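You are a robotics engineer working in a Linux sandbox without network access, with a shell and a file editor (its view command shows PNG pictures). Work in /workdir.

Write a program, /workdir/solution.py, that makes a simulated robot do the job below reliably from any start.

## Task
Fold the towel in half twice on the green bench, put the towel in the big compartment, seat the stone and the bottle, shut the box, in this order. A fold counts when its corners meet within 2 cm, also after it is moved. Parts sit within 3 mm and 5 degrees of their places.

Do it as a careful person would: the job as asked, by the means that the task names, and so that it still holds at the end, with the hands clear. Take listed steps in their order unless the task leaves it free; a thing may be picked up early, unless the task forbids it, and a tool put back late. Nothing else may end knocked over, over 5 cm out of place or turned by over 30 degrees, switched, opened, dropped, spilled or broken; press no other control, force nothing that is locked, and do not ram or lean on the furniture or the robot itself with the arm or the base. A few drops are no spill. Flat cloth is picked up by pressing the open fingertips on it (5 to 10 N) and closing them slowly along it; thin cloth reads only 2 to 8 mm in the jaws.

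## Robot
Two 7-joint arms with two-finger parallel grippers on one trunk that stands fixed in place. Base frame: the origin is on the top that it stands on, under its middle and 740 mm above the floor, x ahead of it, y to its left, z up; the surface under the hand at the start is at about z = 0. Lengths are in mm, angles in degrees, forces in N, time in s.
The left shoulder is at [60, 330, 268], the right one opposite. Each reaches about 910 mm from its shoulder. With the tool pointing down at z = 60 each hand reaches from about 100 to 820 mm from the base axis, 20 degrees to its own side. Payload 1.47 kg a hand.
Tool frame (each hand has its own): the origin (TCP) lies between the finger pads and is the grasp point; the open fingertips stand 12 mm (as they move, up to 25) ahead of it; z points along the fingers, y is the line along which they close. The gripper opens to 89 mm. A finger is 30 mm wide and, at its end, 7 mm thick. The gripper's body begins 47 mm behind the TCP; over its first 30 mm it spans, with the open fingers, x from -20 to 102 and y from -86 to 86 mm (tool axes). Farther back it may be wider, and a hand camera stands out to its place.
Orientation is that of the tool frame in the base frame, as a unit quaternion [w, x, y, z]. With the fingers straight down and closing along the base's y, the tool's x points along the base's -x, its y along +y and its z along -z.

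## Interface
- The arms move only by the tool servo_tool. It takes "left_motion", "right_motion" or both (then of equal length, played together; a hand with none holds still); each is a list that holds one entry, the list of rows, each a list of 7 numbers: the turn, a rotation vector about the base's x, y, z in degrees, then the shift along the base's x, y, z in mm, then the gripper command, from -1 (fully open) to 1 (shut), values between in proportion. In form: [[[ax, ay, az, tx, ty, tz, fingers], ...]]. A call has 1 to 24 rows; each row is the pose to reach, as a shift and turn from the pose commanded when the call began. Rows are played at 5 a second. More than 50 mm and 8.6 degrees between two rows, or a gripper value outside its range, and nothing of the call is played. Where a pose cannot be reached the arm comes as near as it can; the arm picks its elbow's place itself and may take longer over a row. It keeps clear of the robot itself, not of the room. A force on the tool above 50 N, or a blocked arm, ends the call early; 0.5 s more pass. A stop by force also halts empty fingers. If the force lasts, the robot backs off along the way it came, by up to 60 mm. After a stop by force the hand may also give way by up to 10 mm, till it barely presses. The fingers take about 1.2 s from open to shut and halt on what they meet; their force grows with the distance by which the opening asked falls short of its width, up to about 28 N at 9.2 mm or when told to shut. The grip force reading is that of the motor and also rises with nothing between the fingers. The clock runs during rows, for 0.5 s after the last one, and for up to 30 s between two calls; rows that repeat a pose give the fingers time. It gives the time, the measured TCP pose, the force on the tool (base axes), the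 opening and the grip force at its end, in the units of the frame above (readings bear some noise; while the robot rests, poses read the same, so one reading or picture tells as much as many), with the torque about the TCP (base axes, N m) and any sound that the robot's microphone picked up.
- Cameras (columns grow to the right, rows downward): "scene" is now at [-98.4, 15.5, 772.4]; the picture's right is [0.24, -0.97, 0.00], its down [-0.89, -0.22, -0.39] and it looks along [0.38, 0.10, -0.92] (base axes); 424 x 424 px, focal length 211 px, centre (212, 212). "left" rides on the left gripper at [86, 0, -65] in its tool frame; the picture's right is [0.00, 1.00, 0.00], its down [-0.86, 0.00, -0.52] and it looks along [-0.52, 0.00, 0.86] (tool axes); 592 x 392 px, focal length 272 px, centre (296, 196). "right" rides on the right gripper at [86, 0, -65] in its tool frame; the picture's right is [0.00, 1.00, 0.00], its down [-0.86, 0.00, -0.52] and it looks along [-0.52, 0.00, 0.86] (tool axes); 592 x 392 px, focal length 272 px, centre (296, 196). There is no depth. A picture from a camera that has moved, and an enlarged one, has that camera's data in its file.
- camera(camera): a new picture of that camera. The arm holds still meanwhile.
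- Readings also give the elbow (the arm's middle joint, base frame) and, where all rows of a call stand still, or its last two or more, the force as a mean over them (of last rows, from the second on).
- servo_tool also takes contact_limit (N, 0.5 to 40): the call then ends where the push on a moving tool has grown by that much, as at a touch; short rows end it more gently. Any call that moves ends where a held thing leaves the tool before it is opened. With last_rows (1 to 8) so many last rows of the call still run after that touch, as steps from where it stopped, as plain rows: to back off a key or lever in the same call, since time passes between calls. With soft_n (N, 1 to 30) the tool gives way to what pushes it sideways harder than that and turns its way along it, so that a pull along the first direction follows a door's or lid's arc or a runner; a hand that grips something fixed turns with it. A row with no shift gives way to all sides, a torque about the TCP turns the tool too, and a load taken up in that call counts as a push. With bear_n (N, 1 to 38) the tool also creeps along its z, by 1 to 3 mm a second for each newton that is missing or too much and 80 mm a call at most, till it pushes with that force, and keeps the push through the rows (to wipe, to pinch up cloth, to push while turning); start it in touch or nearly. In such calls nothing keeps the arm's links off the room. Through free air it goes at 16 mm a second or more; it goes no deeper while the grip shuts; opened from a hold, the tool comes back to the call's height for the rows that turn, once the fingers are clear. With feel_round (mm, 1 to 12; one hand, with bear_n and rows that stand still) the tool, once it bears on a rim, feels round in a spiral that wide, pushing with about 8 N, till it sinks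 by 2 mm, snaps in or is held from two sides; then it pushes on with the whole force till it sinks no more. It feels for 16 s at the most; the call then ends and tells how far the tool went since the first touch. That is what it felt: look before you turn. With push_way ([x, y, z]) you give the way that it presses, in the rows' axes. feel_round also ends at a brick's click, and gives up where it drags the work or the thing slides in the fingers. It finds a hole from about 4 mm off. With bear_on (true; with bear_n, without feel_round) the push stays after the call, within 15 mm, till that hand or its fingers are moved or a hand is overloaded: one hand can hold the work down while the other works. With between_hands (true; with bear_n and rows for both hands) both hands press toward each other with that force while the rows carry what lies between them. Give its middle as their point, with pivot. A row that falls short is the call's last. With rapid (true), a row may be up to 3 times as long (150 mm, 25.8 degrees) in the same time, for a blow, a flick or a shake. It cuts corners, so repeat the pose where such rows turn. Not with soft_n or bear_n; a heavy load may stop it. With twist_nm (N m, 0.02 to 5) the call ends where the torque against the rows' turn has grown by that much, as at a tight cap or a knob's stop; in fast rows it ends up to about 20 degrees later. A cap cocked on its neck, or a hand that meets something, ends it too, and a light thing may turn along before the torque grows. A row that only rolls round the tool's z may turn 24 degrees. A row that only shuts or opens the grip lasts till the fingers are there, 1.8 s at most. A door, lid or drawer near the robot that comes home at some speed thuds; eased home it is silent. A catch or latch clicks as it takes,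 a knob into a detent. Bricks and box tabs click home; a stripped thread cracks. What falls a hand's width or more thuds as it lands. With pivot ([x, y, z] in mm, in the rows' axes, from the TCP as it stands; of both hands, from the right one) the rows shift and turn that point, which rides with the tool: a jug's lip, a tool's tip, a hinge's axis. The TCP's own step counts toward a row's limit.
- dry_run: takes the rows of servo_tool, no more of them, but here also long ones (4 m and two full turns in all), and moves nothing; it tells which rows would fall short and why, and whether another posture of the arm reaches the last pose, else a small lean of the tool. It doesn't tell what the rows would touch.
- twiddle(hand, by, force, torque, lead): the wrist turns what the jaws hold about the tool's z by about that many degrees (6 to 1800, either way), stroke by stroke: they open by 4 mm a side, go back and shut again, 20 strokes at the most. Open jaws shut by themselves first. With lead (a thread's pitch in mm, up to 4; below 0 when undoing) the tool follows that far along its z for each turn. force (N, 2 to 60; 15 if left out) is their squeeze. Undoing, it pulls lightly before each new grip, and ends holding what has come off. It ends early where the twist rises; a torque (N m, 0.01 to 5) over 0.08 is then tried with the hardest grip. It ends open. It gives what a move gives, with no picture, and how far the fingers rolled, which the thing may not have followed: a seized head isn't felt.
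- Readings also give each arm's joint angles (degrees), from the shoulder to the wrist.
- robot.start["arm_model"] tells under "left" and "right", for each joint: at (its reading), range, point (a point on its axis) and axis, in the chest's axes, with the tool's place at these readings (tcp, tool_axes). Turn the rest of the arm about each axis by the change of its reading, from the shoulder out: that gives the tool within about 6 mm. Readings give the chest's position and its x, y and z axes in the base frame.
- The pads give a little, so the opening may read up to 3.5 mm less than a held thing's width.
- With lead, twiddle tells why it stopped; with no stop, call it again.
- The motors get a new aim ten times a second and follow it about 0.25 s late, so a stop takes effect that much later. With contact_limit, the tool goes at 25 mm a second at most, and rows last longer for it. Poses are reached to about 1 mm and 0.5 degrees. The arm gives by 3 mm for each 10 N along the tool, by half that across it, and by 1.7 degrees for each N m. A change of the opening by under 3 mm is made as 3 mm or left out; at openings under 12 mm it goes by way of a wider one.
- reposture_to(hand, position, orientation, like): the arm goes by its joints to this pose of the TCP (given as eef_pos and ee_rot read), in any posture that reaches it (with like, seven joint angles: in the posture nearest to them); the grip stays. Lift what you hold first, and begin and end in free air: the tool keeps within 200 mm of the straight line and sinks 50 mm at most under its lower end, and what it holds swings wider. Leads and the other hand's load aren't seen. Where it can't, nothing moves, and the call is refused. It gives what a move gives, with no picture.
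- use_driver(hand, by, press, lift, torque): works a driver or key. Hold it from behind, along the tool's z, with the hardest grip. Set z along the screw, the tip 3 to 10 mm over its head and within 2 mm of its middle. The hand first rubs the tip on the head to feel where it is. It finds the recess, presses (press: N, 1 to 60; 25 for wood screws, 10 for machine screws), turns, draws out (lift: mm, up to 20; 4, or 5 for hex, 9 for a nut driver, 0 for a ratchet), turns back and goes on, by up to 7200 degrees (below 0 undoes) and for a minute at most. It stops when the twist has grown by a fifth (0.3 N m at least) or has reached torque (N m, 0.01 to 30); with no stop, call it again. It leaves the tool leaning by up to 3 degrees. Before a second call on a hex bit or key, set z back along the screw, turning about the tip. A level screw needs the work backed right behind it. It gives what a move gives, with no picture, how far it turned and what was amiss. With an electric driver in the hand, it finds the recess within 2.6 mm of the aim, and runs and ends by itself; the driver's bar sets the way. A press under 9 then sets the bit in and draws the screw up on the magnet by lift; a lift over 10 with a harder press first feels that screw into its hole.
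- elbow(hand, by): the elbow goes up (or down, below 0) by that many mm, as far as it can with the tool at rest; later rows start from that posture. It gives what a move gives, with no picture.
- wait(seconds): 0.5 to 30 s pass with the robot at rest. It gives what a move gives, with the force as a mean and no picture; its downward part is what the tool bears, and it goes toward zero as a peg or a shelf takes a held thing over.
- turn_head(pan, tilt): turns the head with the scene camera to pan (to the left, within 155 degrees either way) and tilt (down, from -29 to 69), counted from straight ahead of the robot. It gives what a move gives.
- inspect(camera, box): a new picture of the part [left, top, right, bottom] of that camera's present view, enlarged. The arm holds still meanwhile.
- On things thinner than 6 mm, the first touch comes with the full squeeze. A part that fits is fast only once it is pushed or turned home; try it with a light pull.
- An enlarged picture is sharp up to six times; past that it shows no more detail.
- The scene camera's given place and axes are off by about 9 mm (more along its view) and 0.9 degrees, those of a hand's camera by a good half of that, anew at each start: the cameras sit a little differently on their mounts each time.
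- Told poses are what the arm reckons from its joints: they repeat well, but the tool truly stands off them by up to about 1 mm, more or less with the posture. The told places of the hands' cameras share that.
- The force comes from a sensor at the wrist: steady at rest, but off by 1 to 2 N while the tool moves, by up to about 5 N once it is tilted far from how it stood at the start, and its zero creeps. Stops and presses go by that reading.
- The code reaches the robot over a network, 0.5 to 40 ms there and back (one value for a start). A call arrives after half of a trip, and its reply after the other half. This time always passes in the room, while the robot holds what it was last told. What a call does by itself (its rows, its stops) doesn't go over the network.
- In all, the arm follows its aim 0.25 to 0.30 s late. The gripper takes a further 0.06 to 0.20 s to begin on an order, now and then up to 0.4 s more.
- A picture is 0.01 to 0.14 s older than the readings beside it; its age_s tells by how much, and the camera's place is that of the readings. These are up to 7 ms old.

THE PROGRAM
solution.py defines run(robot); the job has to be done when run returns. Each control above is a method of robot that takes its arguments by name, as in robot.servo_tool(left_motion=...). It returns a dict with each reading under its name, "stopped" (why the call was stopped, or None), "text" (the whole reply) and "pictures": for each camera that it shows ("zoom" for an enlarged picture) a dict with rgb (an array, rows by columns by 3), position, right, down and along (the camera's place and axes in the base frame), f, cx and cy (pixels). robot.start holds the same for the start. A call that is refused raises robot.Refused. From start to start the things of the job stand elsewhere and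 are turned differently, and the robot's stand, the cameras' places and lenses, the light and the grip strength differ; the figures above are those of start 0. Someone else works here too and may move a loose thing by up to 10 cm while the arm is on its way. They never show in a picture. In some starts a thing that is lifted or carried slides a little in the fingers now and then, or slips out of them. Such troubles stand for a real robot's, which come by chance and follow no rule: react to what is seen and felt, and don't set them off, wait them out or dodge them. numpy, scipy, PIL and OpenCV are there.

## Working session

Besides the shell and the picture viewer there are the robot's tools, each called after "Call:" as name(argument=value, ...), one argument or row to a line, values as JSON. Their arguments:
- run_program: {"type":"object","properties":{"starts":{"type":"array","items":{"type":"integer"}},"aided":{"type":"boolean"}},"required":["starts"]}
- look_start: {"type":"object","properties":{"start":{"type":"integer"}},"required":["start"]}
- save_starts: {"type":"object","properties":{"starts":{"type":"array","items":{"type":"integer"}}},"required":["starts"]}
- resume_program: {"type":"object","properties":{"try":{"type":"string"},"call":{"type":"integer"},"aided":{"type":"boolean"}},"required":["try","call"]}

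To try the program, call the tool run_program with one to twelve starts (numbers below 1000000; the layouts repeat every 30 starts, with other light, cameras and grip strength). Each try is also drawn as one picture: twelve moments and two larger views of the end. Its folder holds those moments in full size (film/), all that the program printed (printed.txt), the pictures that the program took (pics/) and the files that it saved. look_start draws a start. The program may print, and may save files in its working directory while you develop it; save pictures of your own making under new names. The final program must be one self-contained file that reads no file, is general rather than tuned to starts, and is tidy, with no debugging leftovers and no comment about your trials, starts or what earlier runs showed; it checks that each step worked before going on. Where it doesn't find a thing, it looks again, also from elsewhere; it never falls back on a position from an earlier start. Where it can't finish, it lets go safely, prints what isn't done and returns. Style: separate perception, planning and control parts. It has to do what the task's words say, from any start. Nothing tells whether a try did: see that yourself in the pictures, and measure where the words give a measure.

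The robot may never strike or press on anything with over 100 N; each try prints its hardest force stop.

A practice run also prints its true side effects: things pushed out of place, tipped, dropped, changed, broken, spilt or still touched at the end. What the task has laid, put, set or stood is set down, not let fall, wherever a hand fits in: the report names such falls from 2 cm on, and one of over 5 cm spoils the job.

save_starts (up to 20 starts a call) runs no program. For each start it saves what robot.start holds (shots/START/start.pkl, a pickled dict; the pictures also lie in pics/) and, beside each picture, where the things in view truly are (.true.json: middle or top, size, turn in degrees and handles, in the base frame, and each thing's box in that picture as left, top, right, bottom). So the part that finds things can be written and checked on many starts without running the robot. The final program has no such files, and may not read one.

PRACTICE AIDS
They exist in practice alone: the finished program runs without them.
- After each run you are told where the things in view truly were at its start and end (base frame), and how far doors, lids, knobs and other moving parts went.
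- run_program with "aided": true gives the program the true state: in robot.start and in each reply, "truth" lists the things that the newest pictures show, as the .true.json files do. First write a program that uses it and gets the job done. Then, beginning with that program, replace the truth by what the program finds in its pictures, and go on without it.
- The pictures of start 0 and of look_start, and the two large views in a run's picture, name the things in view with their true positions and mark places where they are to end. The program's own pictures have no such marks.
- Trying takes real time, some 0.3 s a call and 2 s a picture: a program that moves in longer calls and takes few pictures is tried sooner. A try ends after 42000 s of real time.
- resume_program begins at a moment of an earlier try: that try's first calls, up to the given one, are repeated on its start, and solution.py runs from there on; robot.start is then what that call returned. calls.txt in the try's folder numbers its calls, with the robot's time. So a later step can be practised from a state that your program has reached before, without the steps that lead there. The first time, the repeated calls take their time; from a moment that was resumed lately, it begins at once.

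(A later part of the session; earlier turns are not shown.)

```bash
cd /workdir && cat dev/tail.py dev/res.py dev/cloth.py dev/e3.py dev/e4.py dev/e2.py dev/cat.py dev/build.py; cat src/d_towel.py
```

```text
import sys, time, pickle, traceback, functools
np.set_printoptions(precision=1, suppress=True, linewidth=220)
_S = dict(t0=time.time(), truth={}, n=0, place=None, calls=0)
def note(*a):
    p = _S['place']
    with open('log.txt', 'a') as f: print(f"[{_S['calls']} {p.arms.reply['time'] if p else 0:.0f}s]", *[round(float(x), 2) if isinstance(x, (float, np.floating)) else x for x in a], file=f)
class Spy:
    def __init__(s, r): s.r = r; s.start = r.start; s.Refused = r.Refused
    def __getattr__(s, k):
        def call(**kw):
            _S['calls'] += 1
            out = getattr(s.r, k)(**kw)
            for t in out.get('truth') or []: _S['truth'][t['name']] = t
            if out['stopped'] and 'as much as' not in out['stopped']: note('STOP', k, out['stopped'])
            for l in out['text'].split('\n'):
                if 'sound' in l or 'thud' in l or 'heard' in l: note('SOUND', l)
            if k in ('camera', 'inspect'):
                p = _S['place']; pic = list(out['pictures'].values())[0]; m = p.eyes.mounts[kw['camera']]
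                pickle.dump(dict(pic=pic, cam=kw['camera'], mount=np.median(m, 0) if m else np.zeros(6), truth=out.get('truth'), tool={h: (p.arms.pose(h).point, p.arms.pose(h).axes, p.arms.width(h)) for h in HANDS}), open(f"v{_S['calls']:03d}.pkl", 'wb'))
                pk = _S.get('packer')
                if pk and pk.name and out.get('truth'):
                    t = [t for t in out['truth'] if t['name'] == NAMES[pk.name]]
                    if t:
                        t = t[0]; c = pk.held.pose.outward([0, 0, t['size'][2] / 2])
                        note('INHAND', pk.name, (np.array(t['centre']) - c) @ p.arms.pose(pk.hand).axes, 'yaw', 0 if pk.name == 'bottle' else wrap(t['yaw'] - pk.held.yaw, 180), 'tilt', t['tilt'], 'w', p.arms.width(pk.hand))
            return out
        return call
NAMES = {'box': 'cleaning kit box', 'lid': 'kit box lid', 'stone': 'oilstone', 'bottle': 'dropper bottle'}
def brief(x):
    if isinstance(x, Thing): return f"{x.name}@{x.pose.point} {x.yaw:.1f}{'' if x.upright else ' lying'}"
    if isinstance(x, Carry): return f"carry {x.hand} to {x.goal.point} worth {x.worth:.0f}"
    if isinstance(x, (tuple, list)): return '(' + ','.join(brief(y) for y in x) + ')'
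    if isinstance(x, (float, np.floating)): return f'{x:.2f}'
    if isinstance(x, (str, int, bool, np.bool_, np.ndarray)) or x is None: return str(x)
    return '.'
def trace(owner, name):
    f = owner[name] if isinstance(owner, dict) else getattr(owner, name)
    @functools.wraps(f)
    def g(*a, **k):
        t = time.process_time(); out = f(*a, **k); note(name, *[x for x in a if isinstance(x, str)], '->', brief(out), f'cpu {time.process_time()-t:.1f}'); return out
    owner.__setitem__(name, g) if isinstance(owner, dict) else setattr(owner, name, g)
def _init(s, *a):
    Exception.__init__(s, *a); note('TROUBLE', *a); _S.setdefault('troubles', []).append(str(a[0])[:60])
Trouble.__init__ = _init
import os, json, fcntl
def pop_variant():
    with open('/workdir/dev/queue.json', 'r+') as f:
        fcntl.flock(f, fcntl.LOCK_EX); q = json.load(f); v = q.pop(0); f.seek(0); f.truncate(); json.dump(q, f)
    return v
def restore(robot, path):
    d = pickle.load(open('/workdir/runs/' + path, 'rb'))
    place = _S['place'] = Workplace(Spy(robot))
    place.bench, place.wall = Rect(**d['bench']), d['wall']
    place.things = {n: Thing(n, Pose(**p)) for n, p in d['things'].items()}
    place.eyes.mounts = d['mounts']
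    for t in robot.start.get('truth') or []: _S['truth'][t['name']] = t
    return place, d['stroke'] and (Stroke(**d['stroke'][0]), d['stroke'][1])
def keep(place, stroke=None, station=None):
    pickle.dump(dict(bench=vars(place.bench), wall=place.wall, things={n: vars(t.pose) for n, t in place.things.items()}, mounts=place.eyes.mounts, stroke=stroke and (vars(stroke), station)), open(f"s{_S['calls']:03d}.pkl", 'wb'))
def KK(): return np.array(_S['truth']['towel']['own_corners'], float)
def tw(tag, frame=None, out=print):
    t = _S['truth'].get('towel'); K = KK(); D = norm(K[:, None] - K)
    L = K if frame is None else np.c_[Rect(frame[:2], frame[2], (0, 0)).inward(K), K[:, 2]]
    out('TOWEL', tag, 'open', t['lies_open'], 'top', t['top_z'], L.round().astype(int).tolist(), 'dist', np.sort(D[np.triu_indices(4, 1)]).round().astype(int).tolist())
FILM = []
def snap(place, hand, box=None, tag=''):
    r = place.arms.robot
    out = r.inspect(camera=hand, box=box) if box else r.camera(camera=hand)
    im = np.ascontiguousarray(list(out['pictures'].values())[0]['rgb']).astype(np.uint8)
    im = cv2.resize(im, (int(im.shape[1] * 300 / im.shape[0]), 300), interpolation=cv2.INTER_AREA)
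    cv2.putText(im, tag, (4, 14), 0, 0.5, (255, 255, 0)); FILM.append(im)
    ims = FILM + [np.zeros_like(FILM[0])] * (-len(FILM) % 4); w = max(i.shape[1] for i in ims)
    ims = [np.pad(i, ((0, 0), (0, w - i.shape[1]), (0, 0))) for i in ims]
    cv2.imwrite('strip.png', np.vstack([np.hstack(ims[i:i + 4]) for i in range(0, len(ims), 4)])[..., ::-1])
def tw(tag):
    t = _S['truth'].get('towel')
    if t:
        K = np.array(t['own_corners']); D = norm(K[:, None] - K)
        note('TOWEL', tag, 'open', t['lies_open'], 'top', t['top_z'], K.astype(int).tolist(), 'dist', np.sort(D[np.triu_indices(4, 1)]).round().astype(int).tolist())
trace(Folder, '_choose'); trace(Folder, '_course_for_span'); trace(globals(), 'plan_parking')
def run(robot):
    place = _S['place'] = Workplace(Spy(robot)); hist = []
    try:
        place.survey(); note('bench', place.bench, place.wall, brief(list(place.things.values())))
        packer = _S['packer'] = Packer(place); folder = Folder(place, packer)
        near = stroke = None
        for k in range(7):
            try:
                towel = place.find_towel(near); tw('seen'); near = towel.prism.centre
                pickle.dump(dict(bench=vars(place.bench), wall=place.wall, things={n: vars(t.pose) for n, t in place.things.items()}, mounts=place.eyes.mounts, stroke=stroke and (vars(stroke), station)), open(f"s{_S['calls']:03d}.pkl", 'wb'))
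                holds = stroke and stroke.kind != 'spread' and folded_holds(towel, stroke, station) or unfolding_holds(towel)
                stroke, station = folder.make(holds); hist.append(stroke.kind); near = placed(station, stroke.sheet.centre[0])[:2]
                if stroke.kind == 'stow':
                    place.look_at(at_height(station[:2], 20.), 300.); tw('stowed'); break
            except Trouble as e: hist.append(str(e)[:30]); near = None
        print('DONE', hist)
    except Exception: note(traceback.format_exc()); print(traceback.format_exc()[-300:], hist)
def bite2(f, course, approach, V):
    arms, place = f.arms, f.place
    W = V.get('W', 48.); base = course.carry[0].copy(); d0 = V.get('inner', 41.) - W / 2 - 17
    def st(w, z):
        s = base.copy(); s[:, :3] = placed(base[:, :3], d0 + V.get('anchor', 0.) * (W - w) / 2); s[:, 3] = z
        s[:, 4] = min(np.degrees(np.arctan2(V.get('h', 3.), w + 7)), V.get('maxtilt', 8)); return s
    place.rest(other(approach[0][0])); place.rise(approach[0][0])
    arms.grip({hand: W for hand, _ in approach})
    for hand, joints in approach: place.go(hand, joints)
    f.stance = course.stance
    arms.move(f._poses(st(W, 56.), W), step=20.0, settle=1)
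    arms.move(f._poses(st(W, 6.), W), step=6.0, contact_limit=6.0)
    ws = np.r_[[W] * 4, np.linspace(W, V.get('shut', 0.), V.get('n', 10) + 1)[1:], V.get('shut', 0.)]
    arms.play({h: [f._poses(st(w, 6.), max(w, 3.))[h] for w in ws] for h in f.hands}, dict.fromkeys(f.hands, ws), bear_n=V.get('F', 6.))
    f.state = st(0., 6.); arms.move(f._poses(f.state), settle=1)
def run(robot):
  try:
    V = pop_variant(); print(V)
    place, (stroke, station) = restore(robot, V.get('state', '039_start19/s121.pkl')); arms = place.arms
    T = place.towel = Towel([place.eyes.look(V.get('cam', 'right'))], place.bench)
    if V.get('pat'):
        K = KK(); a = np.r_[K[:, :2].mean(0), T.prism.yaw + 90]; a[2] += 180 * ((T.prism.centre - a[:2]) @ direction(a[2]) < 0)
        far = (T.outline - a[:2]) @ direction(a[2]); far = np.percentile(far, 90); print('far', far)
        P = lambda j, y, z: j.pose(np.r_[placed(a, far - 8, y, 90), z, 0], 30.)
        j = max([Jaw('right', s) for s in (1, -1)], key=lambda j: min(joint_slack(upright_posture('right', P(j, y, 0))) for y in (-125, 125)))
        arms.grip({'right': 30.}); place.travel('right', P(j, -120, 90.))
        for y in np.linspace(-120, 120, 4):
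            arms.move({'right': P(j, y, 30.)}); arms.move({'right': P(j, y, -3.)}, step=6., contact_limit=10.); arms.move({'right': P(j, y, 30.)})
        tw('patted', a); snap(place, 'right', None, 'patted')
        T = place.find_towel(T.prism.centre)
    f = Folder(place, Packer(place))
    course, approach = f._choose(folded_holds(T, stroke, station)); st = course.station; b = course.carry[0][:, :3].mean(0)
    tw('start', b)
    bite2(f, course, approach, V); h = f.hands[0]
    tw(f'bit {[arms.width(h) for h in f.hands]}', b)
    def key(along, z):
        s = course.lay[-1].copy(); s[:, :3] = [placed(st, along, o) for o in course.stroke.offsets]; s[:, 3] = z; return s
    D = V.get('drag', 60.)
    f._glide([course.carry[1] + [0, 0, 0, 0, 0], course.carry[1] + [0, 0, 0, 60, 0], key(-D, 315.)], 32.0, settle=2); tw('hang', st); snap(place, h, None, 'hang')
    f._glide([key(100 - D / 2, 200.), key(215., 115.)], 24.0, settle=1); tw('far', st)
    f._glide([key(150., 110.), key(90., 80.)], 24.0, settle=1); snap(place, h, None, 'mid'); tw('mid', st)
    K = KK(); low = K[K[:, 2].argsort()[:2], :2].mean(0); side = -np.sign(sum(course.stroke.offsets))
    st = placed(np.r_[low, st[2]], 0., -side * HALF_SIDE / 2); L = V.get('land', 20.)
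    f._glide([key(L + 20, 40.), key(L, 7.)], 20., settle=1); tw('landed', st)
    f.let_go(V.get('rel', 56.)); snap(place, h, None, 'end'); tw('end', st)
    place.find_towel(placed(st, 70.)[:2]); keep(place, course.stroke, st); print('calls', _S['calls'], list(place.eyes.last))
  except Exception: print(traceback.format_exc()[-300:])
def run(robot):
  try:
    V = pop_variant(); print(V)
    place, (stroke, station) = restore(robot, V.get('state', '039_start19/s121.pkl')); arms = place.arms
    T = place.towel = Towel([place.eyes.look(V.get('cam', 'right'))], place.bench)
    K = KK(); near, far = ([2, 3], [0, 1])[::V.get('end', 1)]
    a, b = K[near, :2].mean(0), K[far, :2].mean(0); ref = np.r_[a, heading(b - a)]; L = norm(b - a)
    side = np.sign((T.prism.centre - a) @ left_of(b - a)); y = side * V.get('inset', 50.); out = placed(ref, L)
    W, inner = V.get('W', 48.), V.get('inner', 38.)
    def pose(jaw, along, z, tilt=0., w=3., y=y): return jaw.pose(np.r_[placed(ref, along, y), z, tilt], max(w, 3.))
    def bp(jaw, w, z): return pose(jaw, inner - W / 2 + V.get('anchor', 1.) * (W - w) / 2, z, min(np.degrees(np.arctan2(3., w + 7)), 8), w)
    room = place.room.without('towel'); et = V.get('tilt', 0.)
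    def score(j):
        q = upright_posture(j.hand, bp(j, W, 0.))
        if np.isnan(q).any(): return -999
        return arm_margin(j.hand, follow(j.hand, q, [pose(j, s * L, 90 * np.sin(np.pi * s) + 10, et * s) for s in np.linspace(0.1, .95, 12)]), room, 30.).min()
    jaw = max([Jaw(h, s) for h in HANDS for s in (1, -1)], key=score); hand = jaw.hand; print(jaw, score(jaw), side)
    tw('start', out)
    place.rest(other(hand)); arms.grip({hand: W}); place.travel(hand, bp(jaw, W, 90.))
    arms.move({hand: bp(jaw, W, 40.)}, settle=1); arms.move({hand: bp(jaw, W, 6.)}, step=6., contact_limit=6.)
    ws = np.r_[[W] * 4, np.linspace(W, 0, 11)[1:], 0]
    arms.play({hand: [bp(jaw, w, 6.) for w in ws]}, {hand: ws}, bear_n=V.get('F', 6.))
    snap(place, hand, None, 'bit'); tw(f'bit {arms.width(hand)}', out)
    a0 = inner - W / 2 + V.get('anchor', 1.) * W / 2; a1 = L - V.get('land', 30.); H = V.get('H', 105.)
    def arc(s): return pose(jaw, a0 + (a1 - a0) * (1 - np.cos(np.pi * s)) / 2, 8 + H * np.sin(np.pi * s) ** V.get('pow', 1.4), et * s)
    arms.play({hand: [arc(s) for s in np.linspace(0, .5, 11)[1:]]}); tw('apex', out)
    arms.play({hand: [arc(s) for s in np.linspace(.5, .8, 7)[1:]]}); snap(place, hand, None, 'late'); tw('late', out)
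    arms.play({hand: [arc(s) for s in np.linspace(.8, 1, 6)[1:]]}); snap(place, hand, None, 'landed'); tw('landed', out)
    ws = np.linspace(0, V.get('rel', 50.), 6)[1:]
    arms.play({hand: [pose(jaw, a1 + V.get('fwd', 0.) * w, 8 + abs(np.sin(np.radians(et))) * w / 2, et, w) for w in ws]}, {hand: ws}); tw('open', out)
    arms.shift(hand, -100 * arms.aim[hand].axes[:, 2], step=15.); snap(place, hand, None, 'end'); tw('end', out)
    place.find_towel(placed(out, -70., side * 70.)[:2]); keep(place, stroke, station); print('calls', _S['calls'])
  except Exception: print(traceback.format_exc()[-300:])
def run(robot):
  try:
    V = pop_variant(); print(V)
    place, (stroke, station) = restore(robot, V.get('state', '039_start19/s143.pkl')); arms = place.arms
    T = place.towel = Towel([place.eyes.look(V.get('cam', 'right'))], place.bench)
    K = KK(); R = T.prism; m = K[:, :2].mean(0); cs = R.corners(); c = cs[norm(cs - m).argmin()]
    diag = R.yaw + 45 + 90 * np.round((heading(R.centre - c) - R.yaw - 45) / 90)
    ref = np.r_[m, diag]; tw('start', ref)
    if V.get('at'): diag += V['at']; m = T.outline[(T.outline @ direction(diag)).argmin()]
    tip = np.r_[m, diag]
    W = V.get('W', 88.); turned = V.get('turned', 90.)
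    def pose(jaw, w, z=0., along=0., lean=0.):
        f = placed(tip, V['inset'] + along, 0., turned)
        return replace(jaw, lean=lean * jaw.side).pose(np.r_[f, z, 0], max(w, 3.))
    jaws = [Jaw(h, s) for h in (V.get('cam', 'right'),) for s in (1, -1)]
    jaw = max(jaws, key=lambda j: float(arm_margin(j.hand, upright_posture(j.hand, pose(j, W)), place.room.without('towel'), 56.))); hand = jaw.hand
    print(jaw)
    def scene(tag):
        p = place.eyes.last['scene'].project(arms.pose(hand).point + at_height(70 * direction(diag), -40.)).astype(int); snap(place, 'scene', [int(x) for x in (*(p - 45), *(p + 45))], tag); tw(tag, ref)
    place.eyes.look('scene')
    arms.grip({hand: W}); place.travel(hand, pose(jaw, W, 90.))
    arms.move({hand: pose(jaw, W, 40.)}, settle=1)
    arms.move({hand: pose(jaw, W, 6.)}, step=6., contact_limit=6.)
    w = V.get('shut', 0.)
    ws = np.r_[[W] * 4, np.linspace(W, w, 9)[1:], w]
    arms.play({hand: [arms.aim[hand]] * len(ws)}, {hand: ws}, bear_n=V.get('F', 5.))
    snap(place, hand, None, 'bit'); tw(f'w{arms.width(hand)} {arms.force(hand)}', ref)
    L = V.get('lean', 0.)
    arms.move({hand: pose(jaw, w, 180., 0., L)}, step=20., settle=1); scene('hang')
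    arms.move({hand: pose(jaw, w, 90., 0., L)}, step=20.); scene('low')
    arms.move({hand: pose(jaw, w, 3., -V.get('back', 20.))}, step=15., settle=1); scene('laid')
    arms.grip({hand: 70.})
    arms.shift(hand, 130 * UP, step=20.); snap(place, hand, None, 'end'); scene('end')
  except Exception: print(traceback.format_exc()[-600:])
import sys,cv2,numpy as np,glob
ims=[cv2.imread(glob.glob(f'/workdir/runs/{r}_start*/strip.png')[0]) for r in sys.argv[1:]]
w=max(i.shape[1] for i in ims); im=np.vstack([np.pad(i,((0,0),(0,w-i.shape[1]),(0,0))) for i in ims])
k=min(1,1400/im.shape[0],1500/im.shape[1]); cv2.imwrite('/workdir/dev/m.png',cv2.resize(im,None,fx=k,fy=k,interpolation=cv2.INTER_AREA))
import glob,sys
src=''.join(open(f).read() for f in sorted(glob.glob('/workdir/src/[a-z]_*.py')))
open('/workdir/dev/lib.py','w').write(src)
if len(sys.argv)>1:
    extra='' if sys.argv[1]=='final' else ''.join('\n\n'+open(f).read() for f in sys.argv[1:])
    open('/workdir/solution.py','w').write(src+extra)


# ======================================================================================
# Perception: the towel
# ======================================================================================

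def crossing(first, second):
    """Where the straight lines through two runs of points meet."""
    (a, u), (b, v) = ((points.mean(0), np.linalg.svd(points - points.mean(0))[2][0]) for points in (first, second))
    return a + u * np.linalg.lstsq(np.stack([u, -v], 1), b - a, rcond=None)[0][0]


@dataclass
class Corner:
    """A corner of the towel's outline; `merit` is near 1 if it looks like one of the cloth's own, lying flat."""
    index: int
    point: np.ndarray
    inward: float
    merit: float


class Towel:
    """The towel as some views show it from above. Its outline runs anticlockwise with a point every millimetre."""

    def __init__(self, views, bench):
        self.grid = grid = Grid(bench.centre, np.ptp(bench.corners(), axis=0) / 2, 1.25)
        self.bare, cover = (np.any([grid.show(view, view.material(name), 1.5) > 0.5 for view in views], axis=0)
                            for name in ("bench", "towel"))
        cover = ndimage.binary_opening(cover & ~self.bare & (bench.distance(grid.points) < -8), iterations=2)
        contours = cv2.findContours(ndimage.binary_dilation(cover).astype(np.uint8), cv2.RETR_EXTERNAL, cv2.CHAIN_APPROX_NONE)[0]
        self.area = max(map(cv2.contourArea, contours), default=0.0) * grid.cell ** 2
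        if self.area < 3000:
            raise Trouble("the towel is not in view")
        points = ndimage.gaussian_filter1d(grid.place(max(contours, key=cv2.contourArea)[::-1, 0]), 1.5, axis=0, mode="wrap")
        lengths = np.r_[0, np.cumsum(norm(np.diff(points, axis=0)))]
        self.outline = np.stack([np.interp(np.arange(0, lengths[-1]), lengths, values) for values in points.T], -1)
        self.prism = bounding_rect(self.outline, 50.0)
        shading = ndimage.gaussian_filter(np.log(grid.show(views[0], views[0].rgb[..., 0], 1.5) + 8), 1.6)
        self.even = np.hypot(*np.gradient(shading)) < 0.012 * grid.cell
        every = np.arange(len(self.outline))
        self.free = grid.read(self.bare, self.outline - 4 * direction(self.inward(every, 4))) > 0.5

    def at(self, index):
        return self.outline[np.asarray(index, int) % len(self.outline)]

    def inward(self, index, reach=15):
        return heading(left_of(self.at(index + reach) - self.at(index - reach)))

    def bend(self, index, reach):
        return wrap(self.inward(index + reach // 2 + 2, reach // 2) - self.inward(index - reach // 2 - 2, reach // 2))

    def straight_run(self, index, way):
        """How far the outline runs straight from a corner on, forwards (way 1) or backwards (-1)."""
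        for length in range(20, 320, 5):
            points = self.at(index + way * np.arange(5, length))
            if np.abs((points - points[0]) @ left_of(unit(points[-1] - points[0]))).max() > 1.2 + length / 70:
                break
        return length - 5

    def smooth_run(self, index, way):
        """How far the outline runs from a corner on before it has a kink, as where an edge dives under a fold."""
        lengths = np.arange(25, 320)
        return int(lengths[(np.abs(self.bend(index + way * lengths, 10)) > 33) | (lengths == 319)][0])

    @cached_property
    def corners(self):
        bends = self.bend(np.arange(len(self.outline)), 16)
        corners = []
        for index in np.flatnonzero((bends > 45) & (bends == ndimage.maximum_filter1d(bends, 31, mode="wrap"))):
            runs = [self.straight_run(index, way) for way in (-1, 1)]
            legs = [self.at(index + way * np.arange(5, min(run, 45))) for way, run in zip((-1, 1), runs)]
            point, ways = crossing(*legs), [unit(leg[-1] - leg[0]) for leg in legs]
            patch = np.array([point + a * ways[0] + b * ways[1] for a in range(9, 50, 5) for b in range(9, 60 - a, 5)])
            faults = [(np.degrees(np.arccos(ways[0] @ ways[1])) - 90) / 14, max(norm(point - self.at(index)) - 3, 0) / 6,
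                      1 - self.grid.read(self.even, patch).mean(), *(max(1 - run / 70, 0) for run in runs),
                      3 * (1 - self.free.take(index + np.arange(-30, 31), mode="wrap").mean())]
            corners.append(Corner(index, point, heading(sum(ways)), 1 / (1 + np.square(faults).sum())))
        return sorted(corners, key=lambda corner: -corner.merit)

    def corner_near(self, point, inward, reach):
        """The corner that lies near a point and opens about that way, or None."""
        return next((corner for corner in self.corners if corner.merit > 0.1
                     and norm(corner.point - point) < reach and abs(wrap(corner.inward - inward)) < 30), None)

    def is_seen_by(self, view):
        """Whether a later view still shows the outline where it was."""
        index = np.flatnonzero(self.free)
        shift = 8 * direction(self.inward(index))
        inner, outer = (view.project(at_height(self.at(index) + side * shift, 1.5)) for side in (1, -1))
        towel, bench = view.material("towel"), view.material("bench")
        right = (view.sample(towel, inner) * view.sample(bench, outer)).sum()
        return right > 0.7 * view.sample(bench, inner).sum()
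```

View /workdir/start0/pics/000_scene.png

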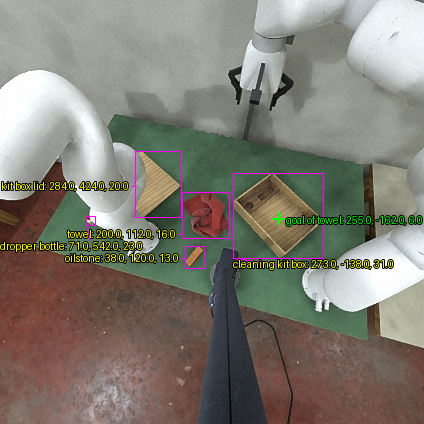

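```bash
cd /workdir && cat dev/ed.py && python3 - <<'E'
import re
s=open('dev/tail.py').read()
s=s.replace("if 'sound' in l or 'thud' in l or 'heard' in l: note('SOUND', l)","if 'sound' in l or 'thud' in l or 'heard' in l or 'reach' in l: note('TEXT', l)")
open('dev/tail.py','w').write(s)
b=open('dev/e3.py').read()
open('dev/bite2.py','w').write(b[:b.index('def run(robot)')])
E
cat > dev/e6.py <<'E'
def run(robot):
  try:
    V = pop_variant(); print(V)
    place, (stroke, station) = restore(robot, V.get('state', '039_start19/s121.pkl')); arms = place.arms
    T = place.towel = Towel([place.eyes.look(V.get('cam', 'right'))], place.bench); place.eyes.look('scene')
    way0, sheet0 = Stroke.way.fget, Stroke.sheet.fget; WAY = tuple(map(tuple, V['way']))
    Stroke.way = property(lambda s: WAY if s.kind == 'quarter' else way0(s))
    a0 = WAY[0][0] - 10
    Stroke.sheet = property(lambda s: Rect(np.array([(a0 + 185) / 2, 0.0]), 0.0, (185 - a0, s.width)) if s.kind == 'quarter' else sheet0(s))
    f = Folder(place, Packer(place))
    course, approach = f._choose(folded_holds(T, stroke, station)); st = course.station; b = course.carry[0][:, :3].mean(0)
    print(course.stance, st, course.stroke.offsets); tw('start', b)
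    bite2(f, course, approach, V); h = f.hands[0]
    tw(f'bit {[arms.width(h) for h in f.hands]}', b)
    f._glide(course.carry[1:], 32.0, settle=2); tw('hang', st)
    h = f.hands[int(sum(course.stroke.offsets) > 0)]
    for i, s in enumerate(course.lay[:-1]):
        f._glide([s], V.get('step', 24.), settle=1); tw(f'k{i+1}', st)
        if i in V.get('snaps', ()): snap(place, h, None, f'k{i+1}')
    def key(along, z):
        s = course.lay[-1].copy(); s[:, :3] = [placed(st, along, o) for o in course.stroke.offsets]; s[:, 3] = z; return s
    K = KK(); low = K[K[:, 2].argsort()[:2], :2].mean(0); side = -np.sign(sum(course.stroke.offsets))
    st = placed(np.r_[low, st[2]], 0., -side * HALF_SIDE / 2); L = WAY[-1][0]
    f._glide([key(L + 20, 40.), key(L, WAY[-1][1])], 20., settle=1); tw('landed', st); snap(place, h, None, 'landed')
    f.let_go(V.get('rel', 56.)); snap(place, h, None, 'end'); tw('end', st)
    place.find_towel(placed(st, 70.)[:2]); keep(place, course.stroke, st); print('calls', _S['calls'], list(place.eyes.last))
  except Exception: print(traceback.format_exc()[-300:])
E
python3 dev/build.py dev/tail.py dev/res.py dev/bite2.py dev/e6.py
echo '[{"way":[[-90,300],[30,245],[150,165],[235,105],[130,85],[30,9]],"inner":38,"anchor":1,"snaps":[0,3]}]' > dev/queue.json; cat runs/053*/log.txt runs/054*/log.txt | tail -20; cat runs/053*/printed.txt runs/054*/printed.txt | cut -c1-250
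```

```text
def sub(path, old, new):
    path='/workdir/src/'+path if '/' not in path else path
    s=open(path).read(); assert s.count(old)==1, (path, old[:60], s.count(old)); open(path,'w').write(s.replace(old,new))
def between(path, start, end, new):
    path='/workdir/src/'+path if '/' not in path else path
    s=open(path).read(); assert s.count(start)==1,(path,start,s.count(start)); i=s.index(start); j=s.index(end,i+1) if end else len(s)
    open(path,'w').write(s[:i]+new+s[j:])
[1 304s] folded? [2.2 4.9] 0.98
[10 329s] TROUBLE out of reach
[20 330s] folded? [4.6 0.7] 0.98
[29 359s] TROUBLE out of reach
{'anchor': 1, 'inner': 38, 'drag': 80}
TOWEL start open 0.5 top 19.0 [[286, 82, 2], [282, 93, 1], [-9, 89, 8], [-10, 82, 1]] dist [10, 11, 291, 292, 295, 296]
TOWEL bit [2.9, 3.2] open 0.45 top 32.0 [[287, 79, 2], [283, 90, 1], [22, 79, 22], [18, 77, 11]] dist [11, 12, 263, 266, 266, 269]
^^^^^^^^^^^^^^^^^^^^^^^^^^^^^^^^^^^^^
  File "solution.py", line 2042, in _glide
    touched = self.arms.play({hand: [row[hand] for row in rows] for hand in self.hands}, **options)
  File "solution.py", line 1572, in play
    raise Trouble(stopped or "out of reach")
<run_path>.Trouble: out of reach

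{'anchor': 1, 'inner': 38, 'drag': 80, 'pat': 1}
far 149.47069295567715
TOWEL patted open 0.5 top 17.0 [[8, 149, 4], [0, 146, 4], [3, -151, 10], [5, -149, 1]] dist [8, 9, 295, 297, 298, 299]
TOWEL start open 0.5 top 17.0 [[286, 82, 4], [284, 90, 4], [-13, 87, 10], [-11, 85, 1]] dist [8, 9, 295, 297, 298, 299]
TOWEL bit [2.9, 4.7] open 0.46 top 24.0 [[286, 82, 4], [283, 90, 4], [9, 82, 9], [19, 82, 15]] dist [9, 12, 265, 268, 275, 278]
^^^^^^^^^^^^^^^^^^^^^^^^^^^^^^^^^^^^^
  File "solution.py", line 2042, in _glide
    touched = self.arms.play({hand: [row[hand] for row in rows] for hand in self.hands}, **options)
  File "solution.py", line 1572, in play
    raise Trouble(stopped or "out of reach")
<run_path>.Trouble: out of reach
```

Call:
resume_program(
  try="039_start19",
  call=121,
  aided=true,
)

```text
start 19: the program ran to its end; ended at 359 s after 29 calls; force stops 0; side effects: none; picture: runs/056_start19/film.png
truly, at the start (base frame, mm): towel middle [291.0, -171.0, 14.0], its own corners [[273.0, -173.0, 1.0], [237.0, -217.0, 13.0], [243.0, -240.0, 10.0], [372.0, -79.0, 1.0]], 30% lying open; green bench top [314.0, -164.0, 0.0], turned -87.0 degrees; cleaning kit box middle [255.0, -574.0, 31.0], turned -89.0 degrees; oilstone middle [37.0, 219.0, 13.0], turned 171.0 degrees; dropper bottle middle [377.0, -21.0, 23.0], turned -50.0 degrees; kit box lid middle [258.0, 199.0, 20.0], turned 176.0 degrees
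truly, at the end (base frame, mm): towel middle [321.0, -87.0, 9.0], its own corners [[436.0, -170.0, 1.0], [285.0, -252.0, 7.0], [377.0, -93.0, 11.0], [339.0, 5.0, 2.0]], 37% lying open; green bench top [314.0, -164.0, 0.0], turned -87.0 degrees; big compartment top [224.0, -575.0, 6.0], turned -89.0 degrees; cleaning kit box middle [255.0, -574.0, 31.0], turned -89.0 degrees; oilstone middle [37.0, 219.0, 13.0], turned 171.0 degrees; dropper bottle middle [532.0, -574.0, 14.0], turned -85.0 degrees; kit box lid middle [258.0, 199.0, 20.0], turned 176.0 degrees
{'way': [[-90, 300], [30, 245], [150, 165], [235, 105], [130, 85], [30, 9]], 'inner': 38, 'anchor': 1, 'snaps': [0, 3]}
(Jaw(hand='right', side=1, lean=12.0), Jaw(hand='left', side=-1, lean=12.0)) [ 418. -198.  180.] (28.25, -59.75)
TOWEL start open 0.5 top 19.0 [[286, 82, 2], [282, 93, 1], [-9, 89, 8], [-10, 82, 1]] dist [10, 11, 291, 292, 295, 296]
TOWEL bit [2.9, 2.5] open 0.46 top 21.0 [[286, 80, 2], [282, 91, 1], [17, 90, 6], [17, 74, 5]] dist [11, 16, 265, 266, 269, 269]
TOWEL hang open 0.13 top 314.0 [[-106, 6, 1], [-66, 97, 32], [-99, 69, 299], [-66, -105, 167]] dist [104, 204, 221, 243, 270, 305]
TOWEL k1 open 0.19 top 258.0 [[-77, -4, 1], [-18, 107, 1], [22, 70, 243], [20, -117, 115]] dist [126, 188, 227, 248, 254, 272]
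TOWEL k2 open 0.39 top 178.0 [[-70, -23, 3], [-12, 107, 6], [139, 67, 163], [101, -117, 44]] dist [142, 199, 221, 222, 254, 278]
TOWEL k3 open 0.5 top 117.0 [[-38, -50, 1], [17, 107, 6], [233, 71, 100], [151, -117, 11]] dist [166, 201, 224, 238, 261, 313]
TOWEL k4 open 0.41 top 99.0 [[-38, -50, 1], [17, 107, 6], [124, 69, 82], [146, -122, 1]] dist [137, 166, 198, 209, 217, 263]
TOWEL landed open 0.34 top 38.0 [[-71, 133, 1], [79, 215, 8], [23, 68, 13], [22, -39, 1]] dist [108, 115, 157, 171, 196, 260]
TOWEL end open 0.37 top 36.0 [[-72, 134, 1], [79, 216, 7], [-13, 57, 11], [25, -41, 2]] dist [98, 105, 172, 184, 200, 263]
calls 29 ['right', 'scene']
```

```bash
cd /workdir && cat src/e_arm.py src/f_route.py; grep -n "def looking_posture" -A22 src/*.py | cut -d- -f3- | head -40; cat runs/056*/log.txt
```

```text
# ======================================================================================
# Planning: the arms and the room
# ======================================================================================

JOINT_SIGNS = {"left": np.array([-1, 1, -1, 1, -1, 1, -1]), "right": np.ones(7)}
JOINT_LOW = np.array([-175, -116, -175, -3, -175, -95, -175])
JOINT_HIGH = np.array([175, 118, 175, 181, 175, 178, 175])
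LINKS = np.array([[0, 0, 0], [0, 0, 0], [52.5, 0, 293], [-77.5, 0, 342.5], [0, 0, 0], [-76, 0, 97], [0, 0, 150]])
# Spheres round the links: joint, place in that joint's axes, radius.
ARM_SPHERES = [(1, (0, 55, 0), 55), (1, (0, -55, 0), 55), (1, (0, 0, 100), 80), (1, (0, 0, 200), 58),
               (2, (52, 50, 293), 50), (2, (52, -50, 293), 50), (2, (15, 0, 260), 58),
               (3, (-77, 0, 60), 58), (3, (-77, 0, 150), 48), (3, (-77, 0, 240), 55),
               (5, (0, 35, 0), 44), (5, (0, -35, 0), 44), (5, (-76, 0, 0), 42), (5, (-76, 0, 60), 42),
               (6, (0, 14, 30), 40), (6, (0, -14, 30), 40), (6, (0, 25, 76), 29), (6, (0, -25, 76), 29),
               (6, (-86, 0, 85), 22), (6, (42, 0, 53), 22), (6, (0, 0, 125), 20), (6, (0, 0, 158), 17)]
SPHERE_JOINTS = np.array([sphere[0] for sphere in ARM_SPHERES])
SPHERE_PLACES = np.array([sphere[1] for sphere in ARM_SPHERES], float)
SPHERE_RADII = np.array([sphere[2] for sphere in ARM_SPHERES], float)
WRIST_SPHERES = slice(9, 16)
# The fixed parts of the robot, as upright or leaning rods: foot, head, radius.
POSTS = [((60, 330, 0), (60, 330, 268), 50), ((60, -330, 0), (60, -330, 268), 50),
         ((0, 0, 0), (0, 0, 30), 46), ((0, 0, 60), (-162, 0, 730), 24)]


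def gripper_points(opening):
    """Points on the skin of the fingers, their linkage, the gripper's body and its camera, in tool axes."""
    tip, half = tip_length(opening), opening / 2
    side = [(14, half + 6, tip), (15, half + 12.5, tip - 10), (15, half + 12.5, tip - 28), (15, half + 15, tip - 45),
            (12, half + 30, tip - 54), (12, 50 + 0.4 * opening, -38), (26, 50, -47), (26, 0, -47)]
    points = [(x * sx, y * sy, z) for x, y, z in side for sx in (-1, 0, 1) for sy in (-1, 1)]
    points += [(x, y, -49) for x in (70, 102) for y in (-16, 16)]
    return np.stack([np.stack(np.broadcast_arrays(*point, tip)[:3], -1) for point in points], -2)


def arm_chain(hand, joints):
    """Origins and axes of the seven joints, and the tool's pose, for any array of postures."""
    joints = np.asarray(joints, float)
    origin, frame = np.broadcast_to(SHOULDER[hand], joints.shape[:-1] + (3,)), np.eye(3)
    origins, frames = [], []
    for index in range(7):
        frame = frame @ turn(2 - index % 2, joints[..., index])
        origins.append(origin)
        frames.append(frame)
        origin = origin + frame @ LINKS[index]
    return np.stack(origins, -2), np.stack(frames, -3), Pose(origin, frame * [-1, -1, 1])


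def arm_spheres(hand, joints):
    origins, frames, _ = arm_chain(hand, joints)
    return origins[..., SPHERE_JOINTS, :] + (frames[..., SPHERE_JOINTS, :, :] @ SPHERE_PLACES[..., None])[..., 0]


def upright_posture(hand, pose):
    """Joint angles with the elbow straight up for any array of poses; NaN where the arm is too short."""
    point = np.asarray(pose.point, float)
    ahead = np.broadcast_to(pose.axes[..., 2], point.shape)
    flange = point - 247.0 * ahead - SHOULDER[hand]
    upper, lower = norm(LINKS[2]), norm(LINKS[3])
    forearm = outward = unit(flange * [1, 1, 0])
    with np.errstate(invalid="ignore"):
        for last in [False] * 13 + [True]:
            offset = unit(forearm - ahead * (forearm * ahead).sum(-1, keepdims=True))
            wrist = flange - offset * np.where((offset * outward).sum(-1, keepdims=True) > -0.3, 76.0, -76.0)
            span = norm(wrist)
            cosines = np.stack([(upper ** 2 + span ** 2 - lower ** 2) / (2 * upper * span),
                                (lower ** 2 + span ** 2 - upper ** 2) / (2 * lower * span)])
            bends = np.degrees(np.arccos(cosines if last else cosines.clip(-1, 1)))
            slope = np.degrees(np.arctan2(norm(wrist[..., :2]), wrist[..., 2]))
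            swing, lift, reach = heading(wrist), slope - bends[0] - 10.16, slope + bends[1] + 12.75
            frame = turn(2, swing) @ turn(1, reach)
            forearm = frame[..., 2]
        rest = np.swapaxes(frame, -1, -2) @ (pose.axes * [-1, -1, 1])
        bent = np.sign((offset * (flange - wrist)).sum(-1, keepdims=True))
        joints = np.stack([swing, lift, 0 * swing, reach - lift, heading(bent * rest[..., 2]),
                           bent[..., 0] * np.degrees(np.arccos(rest[..., 2, 2].clip(-1, 1))),
                           heading(bent * rest[..., 2, :] * [-1, 1, 1])], -1)
        return np.where(norm(arm_chain(hand, joints)[2].point - point)[..., None] < 1.0, joints, np.nan)


def follow(hand, joints, poses):
    """The postures that the arm goes through along rows: it moves its joints as little as it can."""
    joints, postures = np.array(joints, float), []
    for pose in poses:
        for _ in range(3):
            origins, frames, tool = arm_chain(hand, joints)
            axes = np.array([frames[index][:, 2 - index % 2] for index in range(7)])
            jacobian = np.vstack([np.cross(axes, tool.point - origins).T / 1000, axes.T])
            error = np.r_[(pose.point - tool.point) / 1000, np.radians(turn_vector(pose.axes @ tool.axes.T))]
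            step = jacobian.T @ np.linalg.solve(jacobian @ jacobian.T + 1e-5 * np.eye(6), error)
            joints = joints + np.degrees(step.clip(-0.3, 0.3))
        reached = norm(arm_chain(hand, joints)[2].point - pose.point) < 3.0
        postures.append(joints if reached else joints * np.nan)
    return np.array(postures)


def joint_slack(joints):
    return np.nan_to_num(np.minimum(joints - JOINT_LOW, JOINT_HIGH - joints).min(-1), nan=-90.0)


def arms_gap(joints):
    left, right = (arm_spheres(hand, joints[hand]) for hand in HANDS)
    squares = (left ** 2).sum(-1)[..., None] + (right ** 2).sum(-1)[..., None, :] - 2 * left @ np.swapaxes(right, -1, -2)
    gaps = np.sqrt(np.abs(squares)) - (SPHERE_RADII[:, None] + SPHERE_RADII)
    return np.nan_to_num(gaps.min((-1, -2)), nan=-99.0)


def room_gap(hand, joints, walls):
    """Least distance of the arm from the walls (point, inward normal) and from the robot's fixed parts."""
    spheres = arm_spheres(hand, joints)
    gaps = [((spheres[..., :2] - point) @ normal - SPHERE_RADII).min(-1) for point, normal in walls]
    for foot, head, radius in POSTS:
        rod = np.subtract(head, foot)
        own = norm(np.subtract(head, SHOULDER[hand])) < 1
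        chosen = SPHERE_JOINTS >= 5 if own else SPHERE_JOINTS >= 0
        offsets = spheres[..., chosen, :] - foot
        along = (offsets @ rod / (rod @ rod)).clip(0, 1)[..., None]
        gaps.append((norm(offsets - along * rod) - radius - SPHERE_RADII[chosen]).min(-1))
    return np.nan_to_num(np.min(gaps, axis=0), nan=-99.0)


def reach_slack(joints):
    """How much farther the arm could stretch."""
    return np.nan_to_num(649.0 * (1 - np.cos(np.radians(joints[..., 3] - 22.9) / 2)) - 3.0, nan=-99.0)


def things_gap(pose, local_points, prisms):
    """Least distance from the prisms of points that ride with the tool."""
    points = pose.point[..., None, :] + local_points @ np.swapaxes(pose.axes, -1, -2)
    gap = np.full(points.shape[:-2], 999.0)
    for prism in prisms:
        gap = np.minimum(gap, np.maximum(prism.distance(points), points[..., 2] - prism.height).min(-1))
    return np.nan_to_num(gap, nan=-99.0)


def straight(start, goal, step=45.0, count=None):
    """Poses on the straight way from `start` (left out) to `goal`."""
    shift, twist = goal.point - start.point, turn_vector(goal.axes @ start.axes.T)
    count = count or int(max(1, np.ceil(norm(shift) / step), np.ceil(norm(twist) / 8.0)))
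    return [Pose(start.point + shift * part, turn_matrix(twist * part) @ start.axes)
            for part in np.arange(1, count + 1) / count]


def stack(poses):
    return Pose(np.array([pose.point for pose in poses]), np.array([pose.axes for pose in poses]))


@dataclass
class Room:
    """What the arms have to keep clear of: walls as (point, inward normal), named prisms, refused (hand, joints)."""
    bench: Rect
    walls: list
    prisms: dict
    refused: list = field(default_factory=list)

    def without(self, *names):
        return replace(self, prisms={name: prism for name, prism in self.prisms.items() if name not in names})

    def with_open_box(self):
        """The same room with the four walls of the box in place of its whole body."""
        box = self.prisms["box"]
        length, width = box.size
        sides = [((end * (length - BOX_WALL) / 2, 0), (BOX_WALL, width)) for end in (-1, 1)]
        sides += [((0, end * (width - BOX_WALL) / 2), (length, BOX_WALL)) for end in (-1, 1)]
        walls = {index: Rect(box.outward(middle), box.yaw, size, box.height) for index, (middle, size) in enumerate(sides)}
        return replace(self, prisms={**self.without("box").prisms, **walls})

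    def clearance(self, points):
        """How far points on the bench lie from its edge and from all that stands on it."""
        return np.min([-self.bench.distance(points)] + [prism.distance(points) for prism in [*self.prisms.values(), *FEET]], 0)


def posture_gap(hand, joints, room, other_joints, opening=FULL_OPENING, load=None):
    """Least distance of a travelling arm from everything; `load` has points of a held thing, in tool axes."""
    tool = arm_chain(hand, joints)[2]
    prisms = [*room.prisms.values(), *FEET, disc((0, 0), 2000.0, HULLS["box"][:, 2].max())]
    gaps = [room_gap(hand, joints, room.walls), things_gap(tool, gripper_points(opening), prisms),
            arms_gap({hand: joints, other(hand): other_joints})]
    if load is not None:
        walls = [Rect(point - 500 * normal, heading(normal), (1000, 4000), 2000.0) for point, normal in room.walls]
        gaps.append(things_gap(tool, load, prisms + walls + [disc((-30, 0), 50, 500)]))
        points = tool.point[..., None, :] + load[::2] @ np.swapaxes(tool.axes, -1, -2)
        for arm, posture, last in ((hand, joints, 3), (other(hand), other_joints, 6)):
            distances = norm(points[..., None, :] - arm_spheres(arm, posture)[..., None, SPHERE_JOINTS <= last, :])
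            gaps.append((distances - SPHERE_RADII[SPHERE_JOINTS <= last]).min((-1, -2)))
    return np.min(gaps, axis=0)


def posture_margin(hand, joints, room, opening=FULL_OPENING):
    """How far a posture is from those that the robot cannot or will not take beside the resting other arm."""
    spheres = arm_spheres(hand, joints)[..., WRIST_SPHERES, :]
    margins = [3 * (joint_slack(joints) - 3), reach_slack(joints), room_gap(hand, joints, room.walls) - 13,
               things_gap(arm_chain(hand, joints)[2], gripper_points(opening), FEET[2:4]) - 21,
               arms_gap({hand: joints, other(hand): resting_posture(other(hand))}) - 32, 3 * (joints[..., 5] - 6)]
    for prism in [*room.prisms.values(), disc((0, 0), 2000.0)]:
        gaps = np.maximum(prism.distance(spheres), spheres[..., 2] - prism.height) - SPHERE_RADII[WRIST_SPHERES]
        margins.append(3 * gaps.min(-1))
    margins += [3 * (np.abs(joints - posture).max(-1) - 12) for arm, posture in room.refused if arm == hand]
    return np.nan_to_num(np.min(margins, axis=0), nan=-99.0)


def tucked_posture(hand, swing, radius, height, wrist):
    point = at_height(SHOULDER[hand][:2] + radius * direction(swing), height)
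    joints = upright_posture(hand, Pose(point, tool_axes(swing + 180)))
    joints[[0, 6]] = swing, wrist
    return joints


def leg_is_plain(hand, postures):
    """Whether the tool stays so near its straight line that the arm takes this leg as it is."""
    points = arm_chain(hand, postures)[2].point
    line = points[-1] - points[0]
    along = ((points - points[0]) @ line / max(line @ line, 1.0)).clip(0, 1)[:, None]
    sag = min(points[0, 2], points[-1, 2]) - points[:, 2].min()
    return norm(points - points[0] - along * line).max() < 160.0 and sag < 35.0


def find_route(hand, start, goal, gap_of, room):
    """Postures to pass on the way to `goal` so that `gap_of` stays wide, or None."""
    wanted = min(35.0, gap_of(start) - 3.0, gap_of(goal) - 3.0)
    routes = [[]]
    for parts in ([0.5], [0.0], [1.0], [0.0, 1.0], [0.25, 0.75], [0.0, 0.5, 1.0], [0.0, 0.33, 0.67, 1.0]):
        for radius, height in itertools.product((430, 340, 260, 210), (180, 300, 420)):
            between = [start + (goal - start) * part for part in parts]
            routes.append([tucked_posture(hand, joints[0], radius, height, joints[6]) for joints in between])
    routes = [[start, *route, goal] for route in routes]
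    best, best_gap = None, min(8.0, wanted)
    for route in sorted(routes, key=lambda route: (np.abs(np.diff(route, axis=0)).max(1) + 35).sum()):
        legs = [np.linspace(a, b, int(np.abs(b - a)[:6].max() / 3 + abs(b[6] - a[6]) / 12) + 3)
                for a, b in zip(route, route[1:])]
        gap = gap_of(np.concatenate(legs)).min()
        if gap > best_gap - 1e-6 and all(leg_is_plain(hand, leg) for leg in legs) and all(
                posture_margin(hand, posture, room) > 0 for posture in route[1:-1]):
            best, best_gap = route[1:], gap
            if gap >= wanted:
                break
    return best


def resting_posture(hand):
    side = 1 if hand == "left" else -1
    return tucked_posture(hand, side * 55.0, 320.0, 260.0, 0.0)
src/g_parts.py:11:def looking_posture(hand, target, distance, room, joints, avoid=None):
    """The posture nearest to `joints` in which the hand's camera looks at `target`, well away from the point `avoid`."""
    yaws, pitches = np.array(list(itertools.product(range(0, 360, 15), (22, 36, 8, -10)))).T
    axes = tool_axes(yaws, pitches)
    cameras = target - axes @ (distance * unit([-0.34, 0, 0.94]))
    postures = upright_posture(hand, Pose(cameras - axes @ [86.0, 0, -65.0], axes))
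    margins = np.minimum(posture_gap(hand, postures, room, resting_posture(other(hand))) - 15, posture_margin(hand, postures, room) - 4)
    costs = (np.abs(postures - joints) @ [1, 1, 0, 1, 0.5, 0.5, 0.4]) + 6 * np.abs(pitches - 22)
    if avoid is not None:
        costs = costs + 15 * (0.45 * distance - norm(cameras - avoid)).clip(0)
    return postures[np.argmin(np.where(margins > 0, costs, np.inf))] if margins.max() > 0 else None


def grips_of(thing, seating):
    """The ways to hold a thing: poses of the tool in the thing's axes, the widths held and a cost for each."""
    if seating and (thing.floor > 0 or not thing.upright):
        ways = []
    elif not thing.upright:
        ways = [(yaw, pitch, 45 if yaw % 180 else 28) for yaw in range(0, 360, 90) for pitch in range(-60, 61, 15)]
    elif thing.name != "stone":
        pitches = (0, 14, -14, 28, -28, 42, -42)[:5 if seating else 7]
        ways = itertools.product(range(0, 360, 15), pitches, [30 if thing.name == "lid" else 28])
    elif seating:
[2 304s] folded? [2.2 4.9] 0.98
```

View /workdir/runs/056_start19/strip.png

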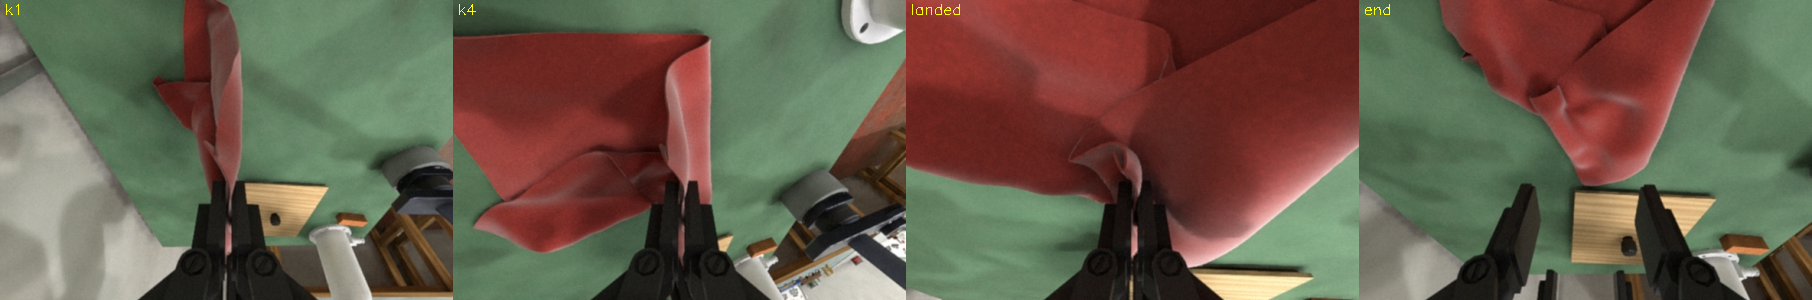

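```bash
cd /workdir && cat > dev/side.py <<'E'
def side_cam(place, hand, target, az, busy, dist=300.):
    """Puts a hand's camera low, looking at target along heading az (about)."""
    best = None
    for d, p, da in itertools.product((dist, dist + 60, dist - 50), (40, 30, 20), (0, 15, -15, 30, -30, 50, -50)):
        axes = tool_axes(az + da, p); look = axes @ np.array([-0.52, 0, 0.86])
        pose = Pose(target - d * look - axes @ [86., 0, -65.], axes); q = upright_posture(hand, pose)
        if np.isnan(q).any(): continue
        m = min(posture_gap(hand, q, place.room.without('towel'), busy) - 5, posture_margin(hand, q, place.room), arms_gap({hand: q, other(hand): busy}) - 40)
        c = abs(da) + (40 - p) * 2 + abs(d - dist) / 5
        if m > 0 and (best is None or c < best[0]): best = c, q
    if best: place.go(hand, best[1]); place.eyes.look(hand)
    return best and best[0]
def zoom(place, hand, target, r=60., tag=''):
    v = place.eyes.last[hand]; p = v.project(target); k = r / v.pixel_size(target)
    snap(place, hand, [int(x) for x in (max(p[0] - k, 0), max(p[1] - .75 * k, 0), p[0] + k, p[1] + .75 * k)], tag)
E
cat > dev/e7.py <<'E'
def run(robot):
  try:
    V = pop_variant(); print(V)
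    place, (stroke, station) = restore(robot, V.get('state', '039_start19/s121.pkl')); arms = place.arms
    T = place.towel = Towel([place.eyes.look(V.get('cam', 'right'))], place.bench)
    K = KK(); near, far = ([2, 3], [0, 1])[::V.get('end', 1)]
    a, b = K[near, :2].mean(0), K[far, :2].mean(0); ref = np.r_[a, heading(b - a)]
    side = np.sign((T.prism.centre - a) @ left_of(b - a)); y = side * V.get('inset', 50.)
    W, inner = V.get('W', 48.), V.get('inner', 38.)
    def pose(jaw, along, z, tilt=0., w=3., y=y): return jaw.pose(np.r_[placed(ref, along, y), z, tilt], max(w, 3.))
    def bp(jaw, w, z): return pose(jaw, inner - W / 2 + V.get('anchor', 1.) * (W - w) / 2, z, min(np.degrees(np.arctan2(V.get('h', 3.), w + 7)), V.get('maxtilt', 8)), w)
    room = place.room.without('towel')
    jaw = max([Jaw(h, s) for h in V.get('hands', HANDS) for s in (-side,)], key=lambda j: float(arm_margin(j.hand, upright_posture(j.hand, bp(j, W, 0.)), room, 56.))); hand = jaw.hand; cam = other(hand)
    tw('start', ref); target = at_height(placed(ref, 25., y / 2)[:2], 15.)
    place.rest(cam); arms.grip({hand: W}); place.travel(hand, bp(jaw, W, 90.))
    print(jaw, ref, side_cam(place, cam, target, ref[2] + 90 * side, arms.joints(hand)))
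    arms.move({hand: bp(jaw, W, 40.)}, settle=1); arms.wait(0.5); m0 = np.array(arms.reply[hand + '_moment']); f0 = arms.force(hand)
    arms.move({hand: bp(jaw, W, 6.)}, step=6., contact_limit=6.)
    def rep(tag):
        P = arms.pose(hand); zoom(place, cam, target, 75., tag)
        print(tag, 'w', arms.width(hand), 'tip', P.outward([0, 0, tip_length(arms.width(hand))])[2].round(1), 'F', (arms.force(hand) - f0) @ P.axes, 'M', 1000 * (np.array(arms.reply[hand + '_moment']) - m0) @ P.axes, np.c_[Rect(ref[:2], ref[2], (0, 0)).inward(KK()[near]), KK()[near, 2]].round().astype(int).tolist())
    ws = [W] * 4; arms.play({hand: [bp(jaw, w, 6.) for w in ws]}, {hand: ws}, bear_n=V.get('F', 6.), bear_on=True); rep('down')
    edges = np.linspace(W, 0, 6)
    for w0, w1 in zip(edges, edges[1:]):
        z = arms.pose(hand).outward([0, 0, tip_length(w0)])[2] - 1.5
        ws = np.linspace(w0, w1, 3)[1:]; arms.play({hand: [bp(jaw, w, z) for w in ws]}, {hand: ws}, bear_n=V.get('F', 6.), bear_on=True); rep(f'w{w1:.0f}')
    arms.move({hand: bp(jaw, 0., 20.)}, step=8., settle=1); rep('z20')
    target = target + 25 * UP
    arms.move({hand: bp(jaw, 0., 60.)}, step=15., settle=1); rep('z60')
  except Exception: print(traceback.format_exc()[-400:])
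E
python3 dev/build.py dev/tail.py dev/res.py dev/side.py dev/e7.py
echo '[{"hands":["right"]},{"hands":["right"],"W":80,"inner":60,"anchor":1,"h":2}]' > dev/queue.json
```

```text
(no output)
```

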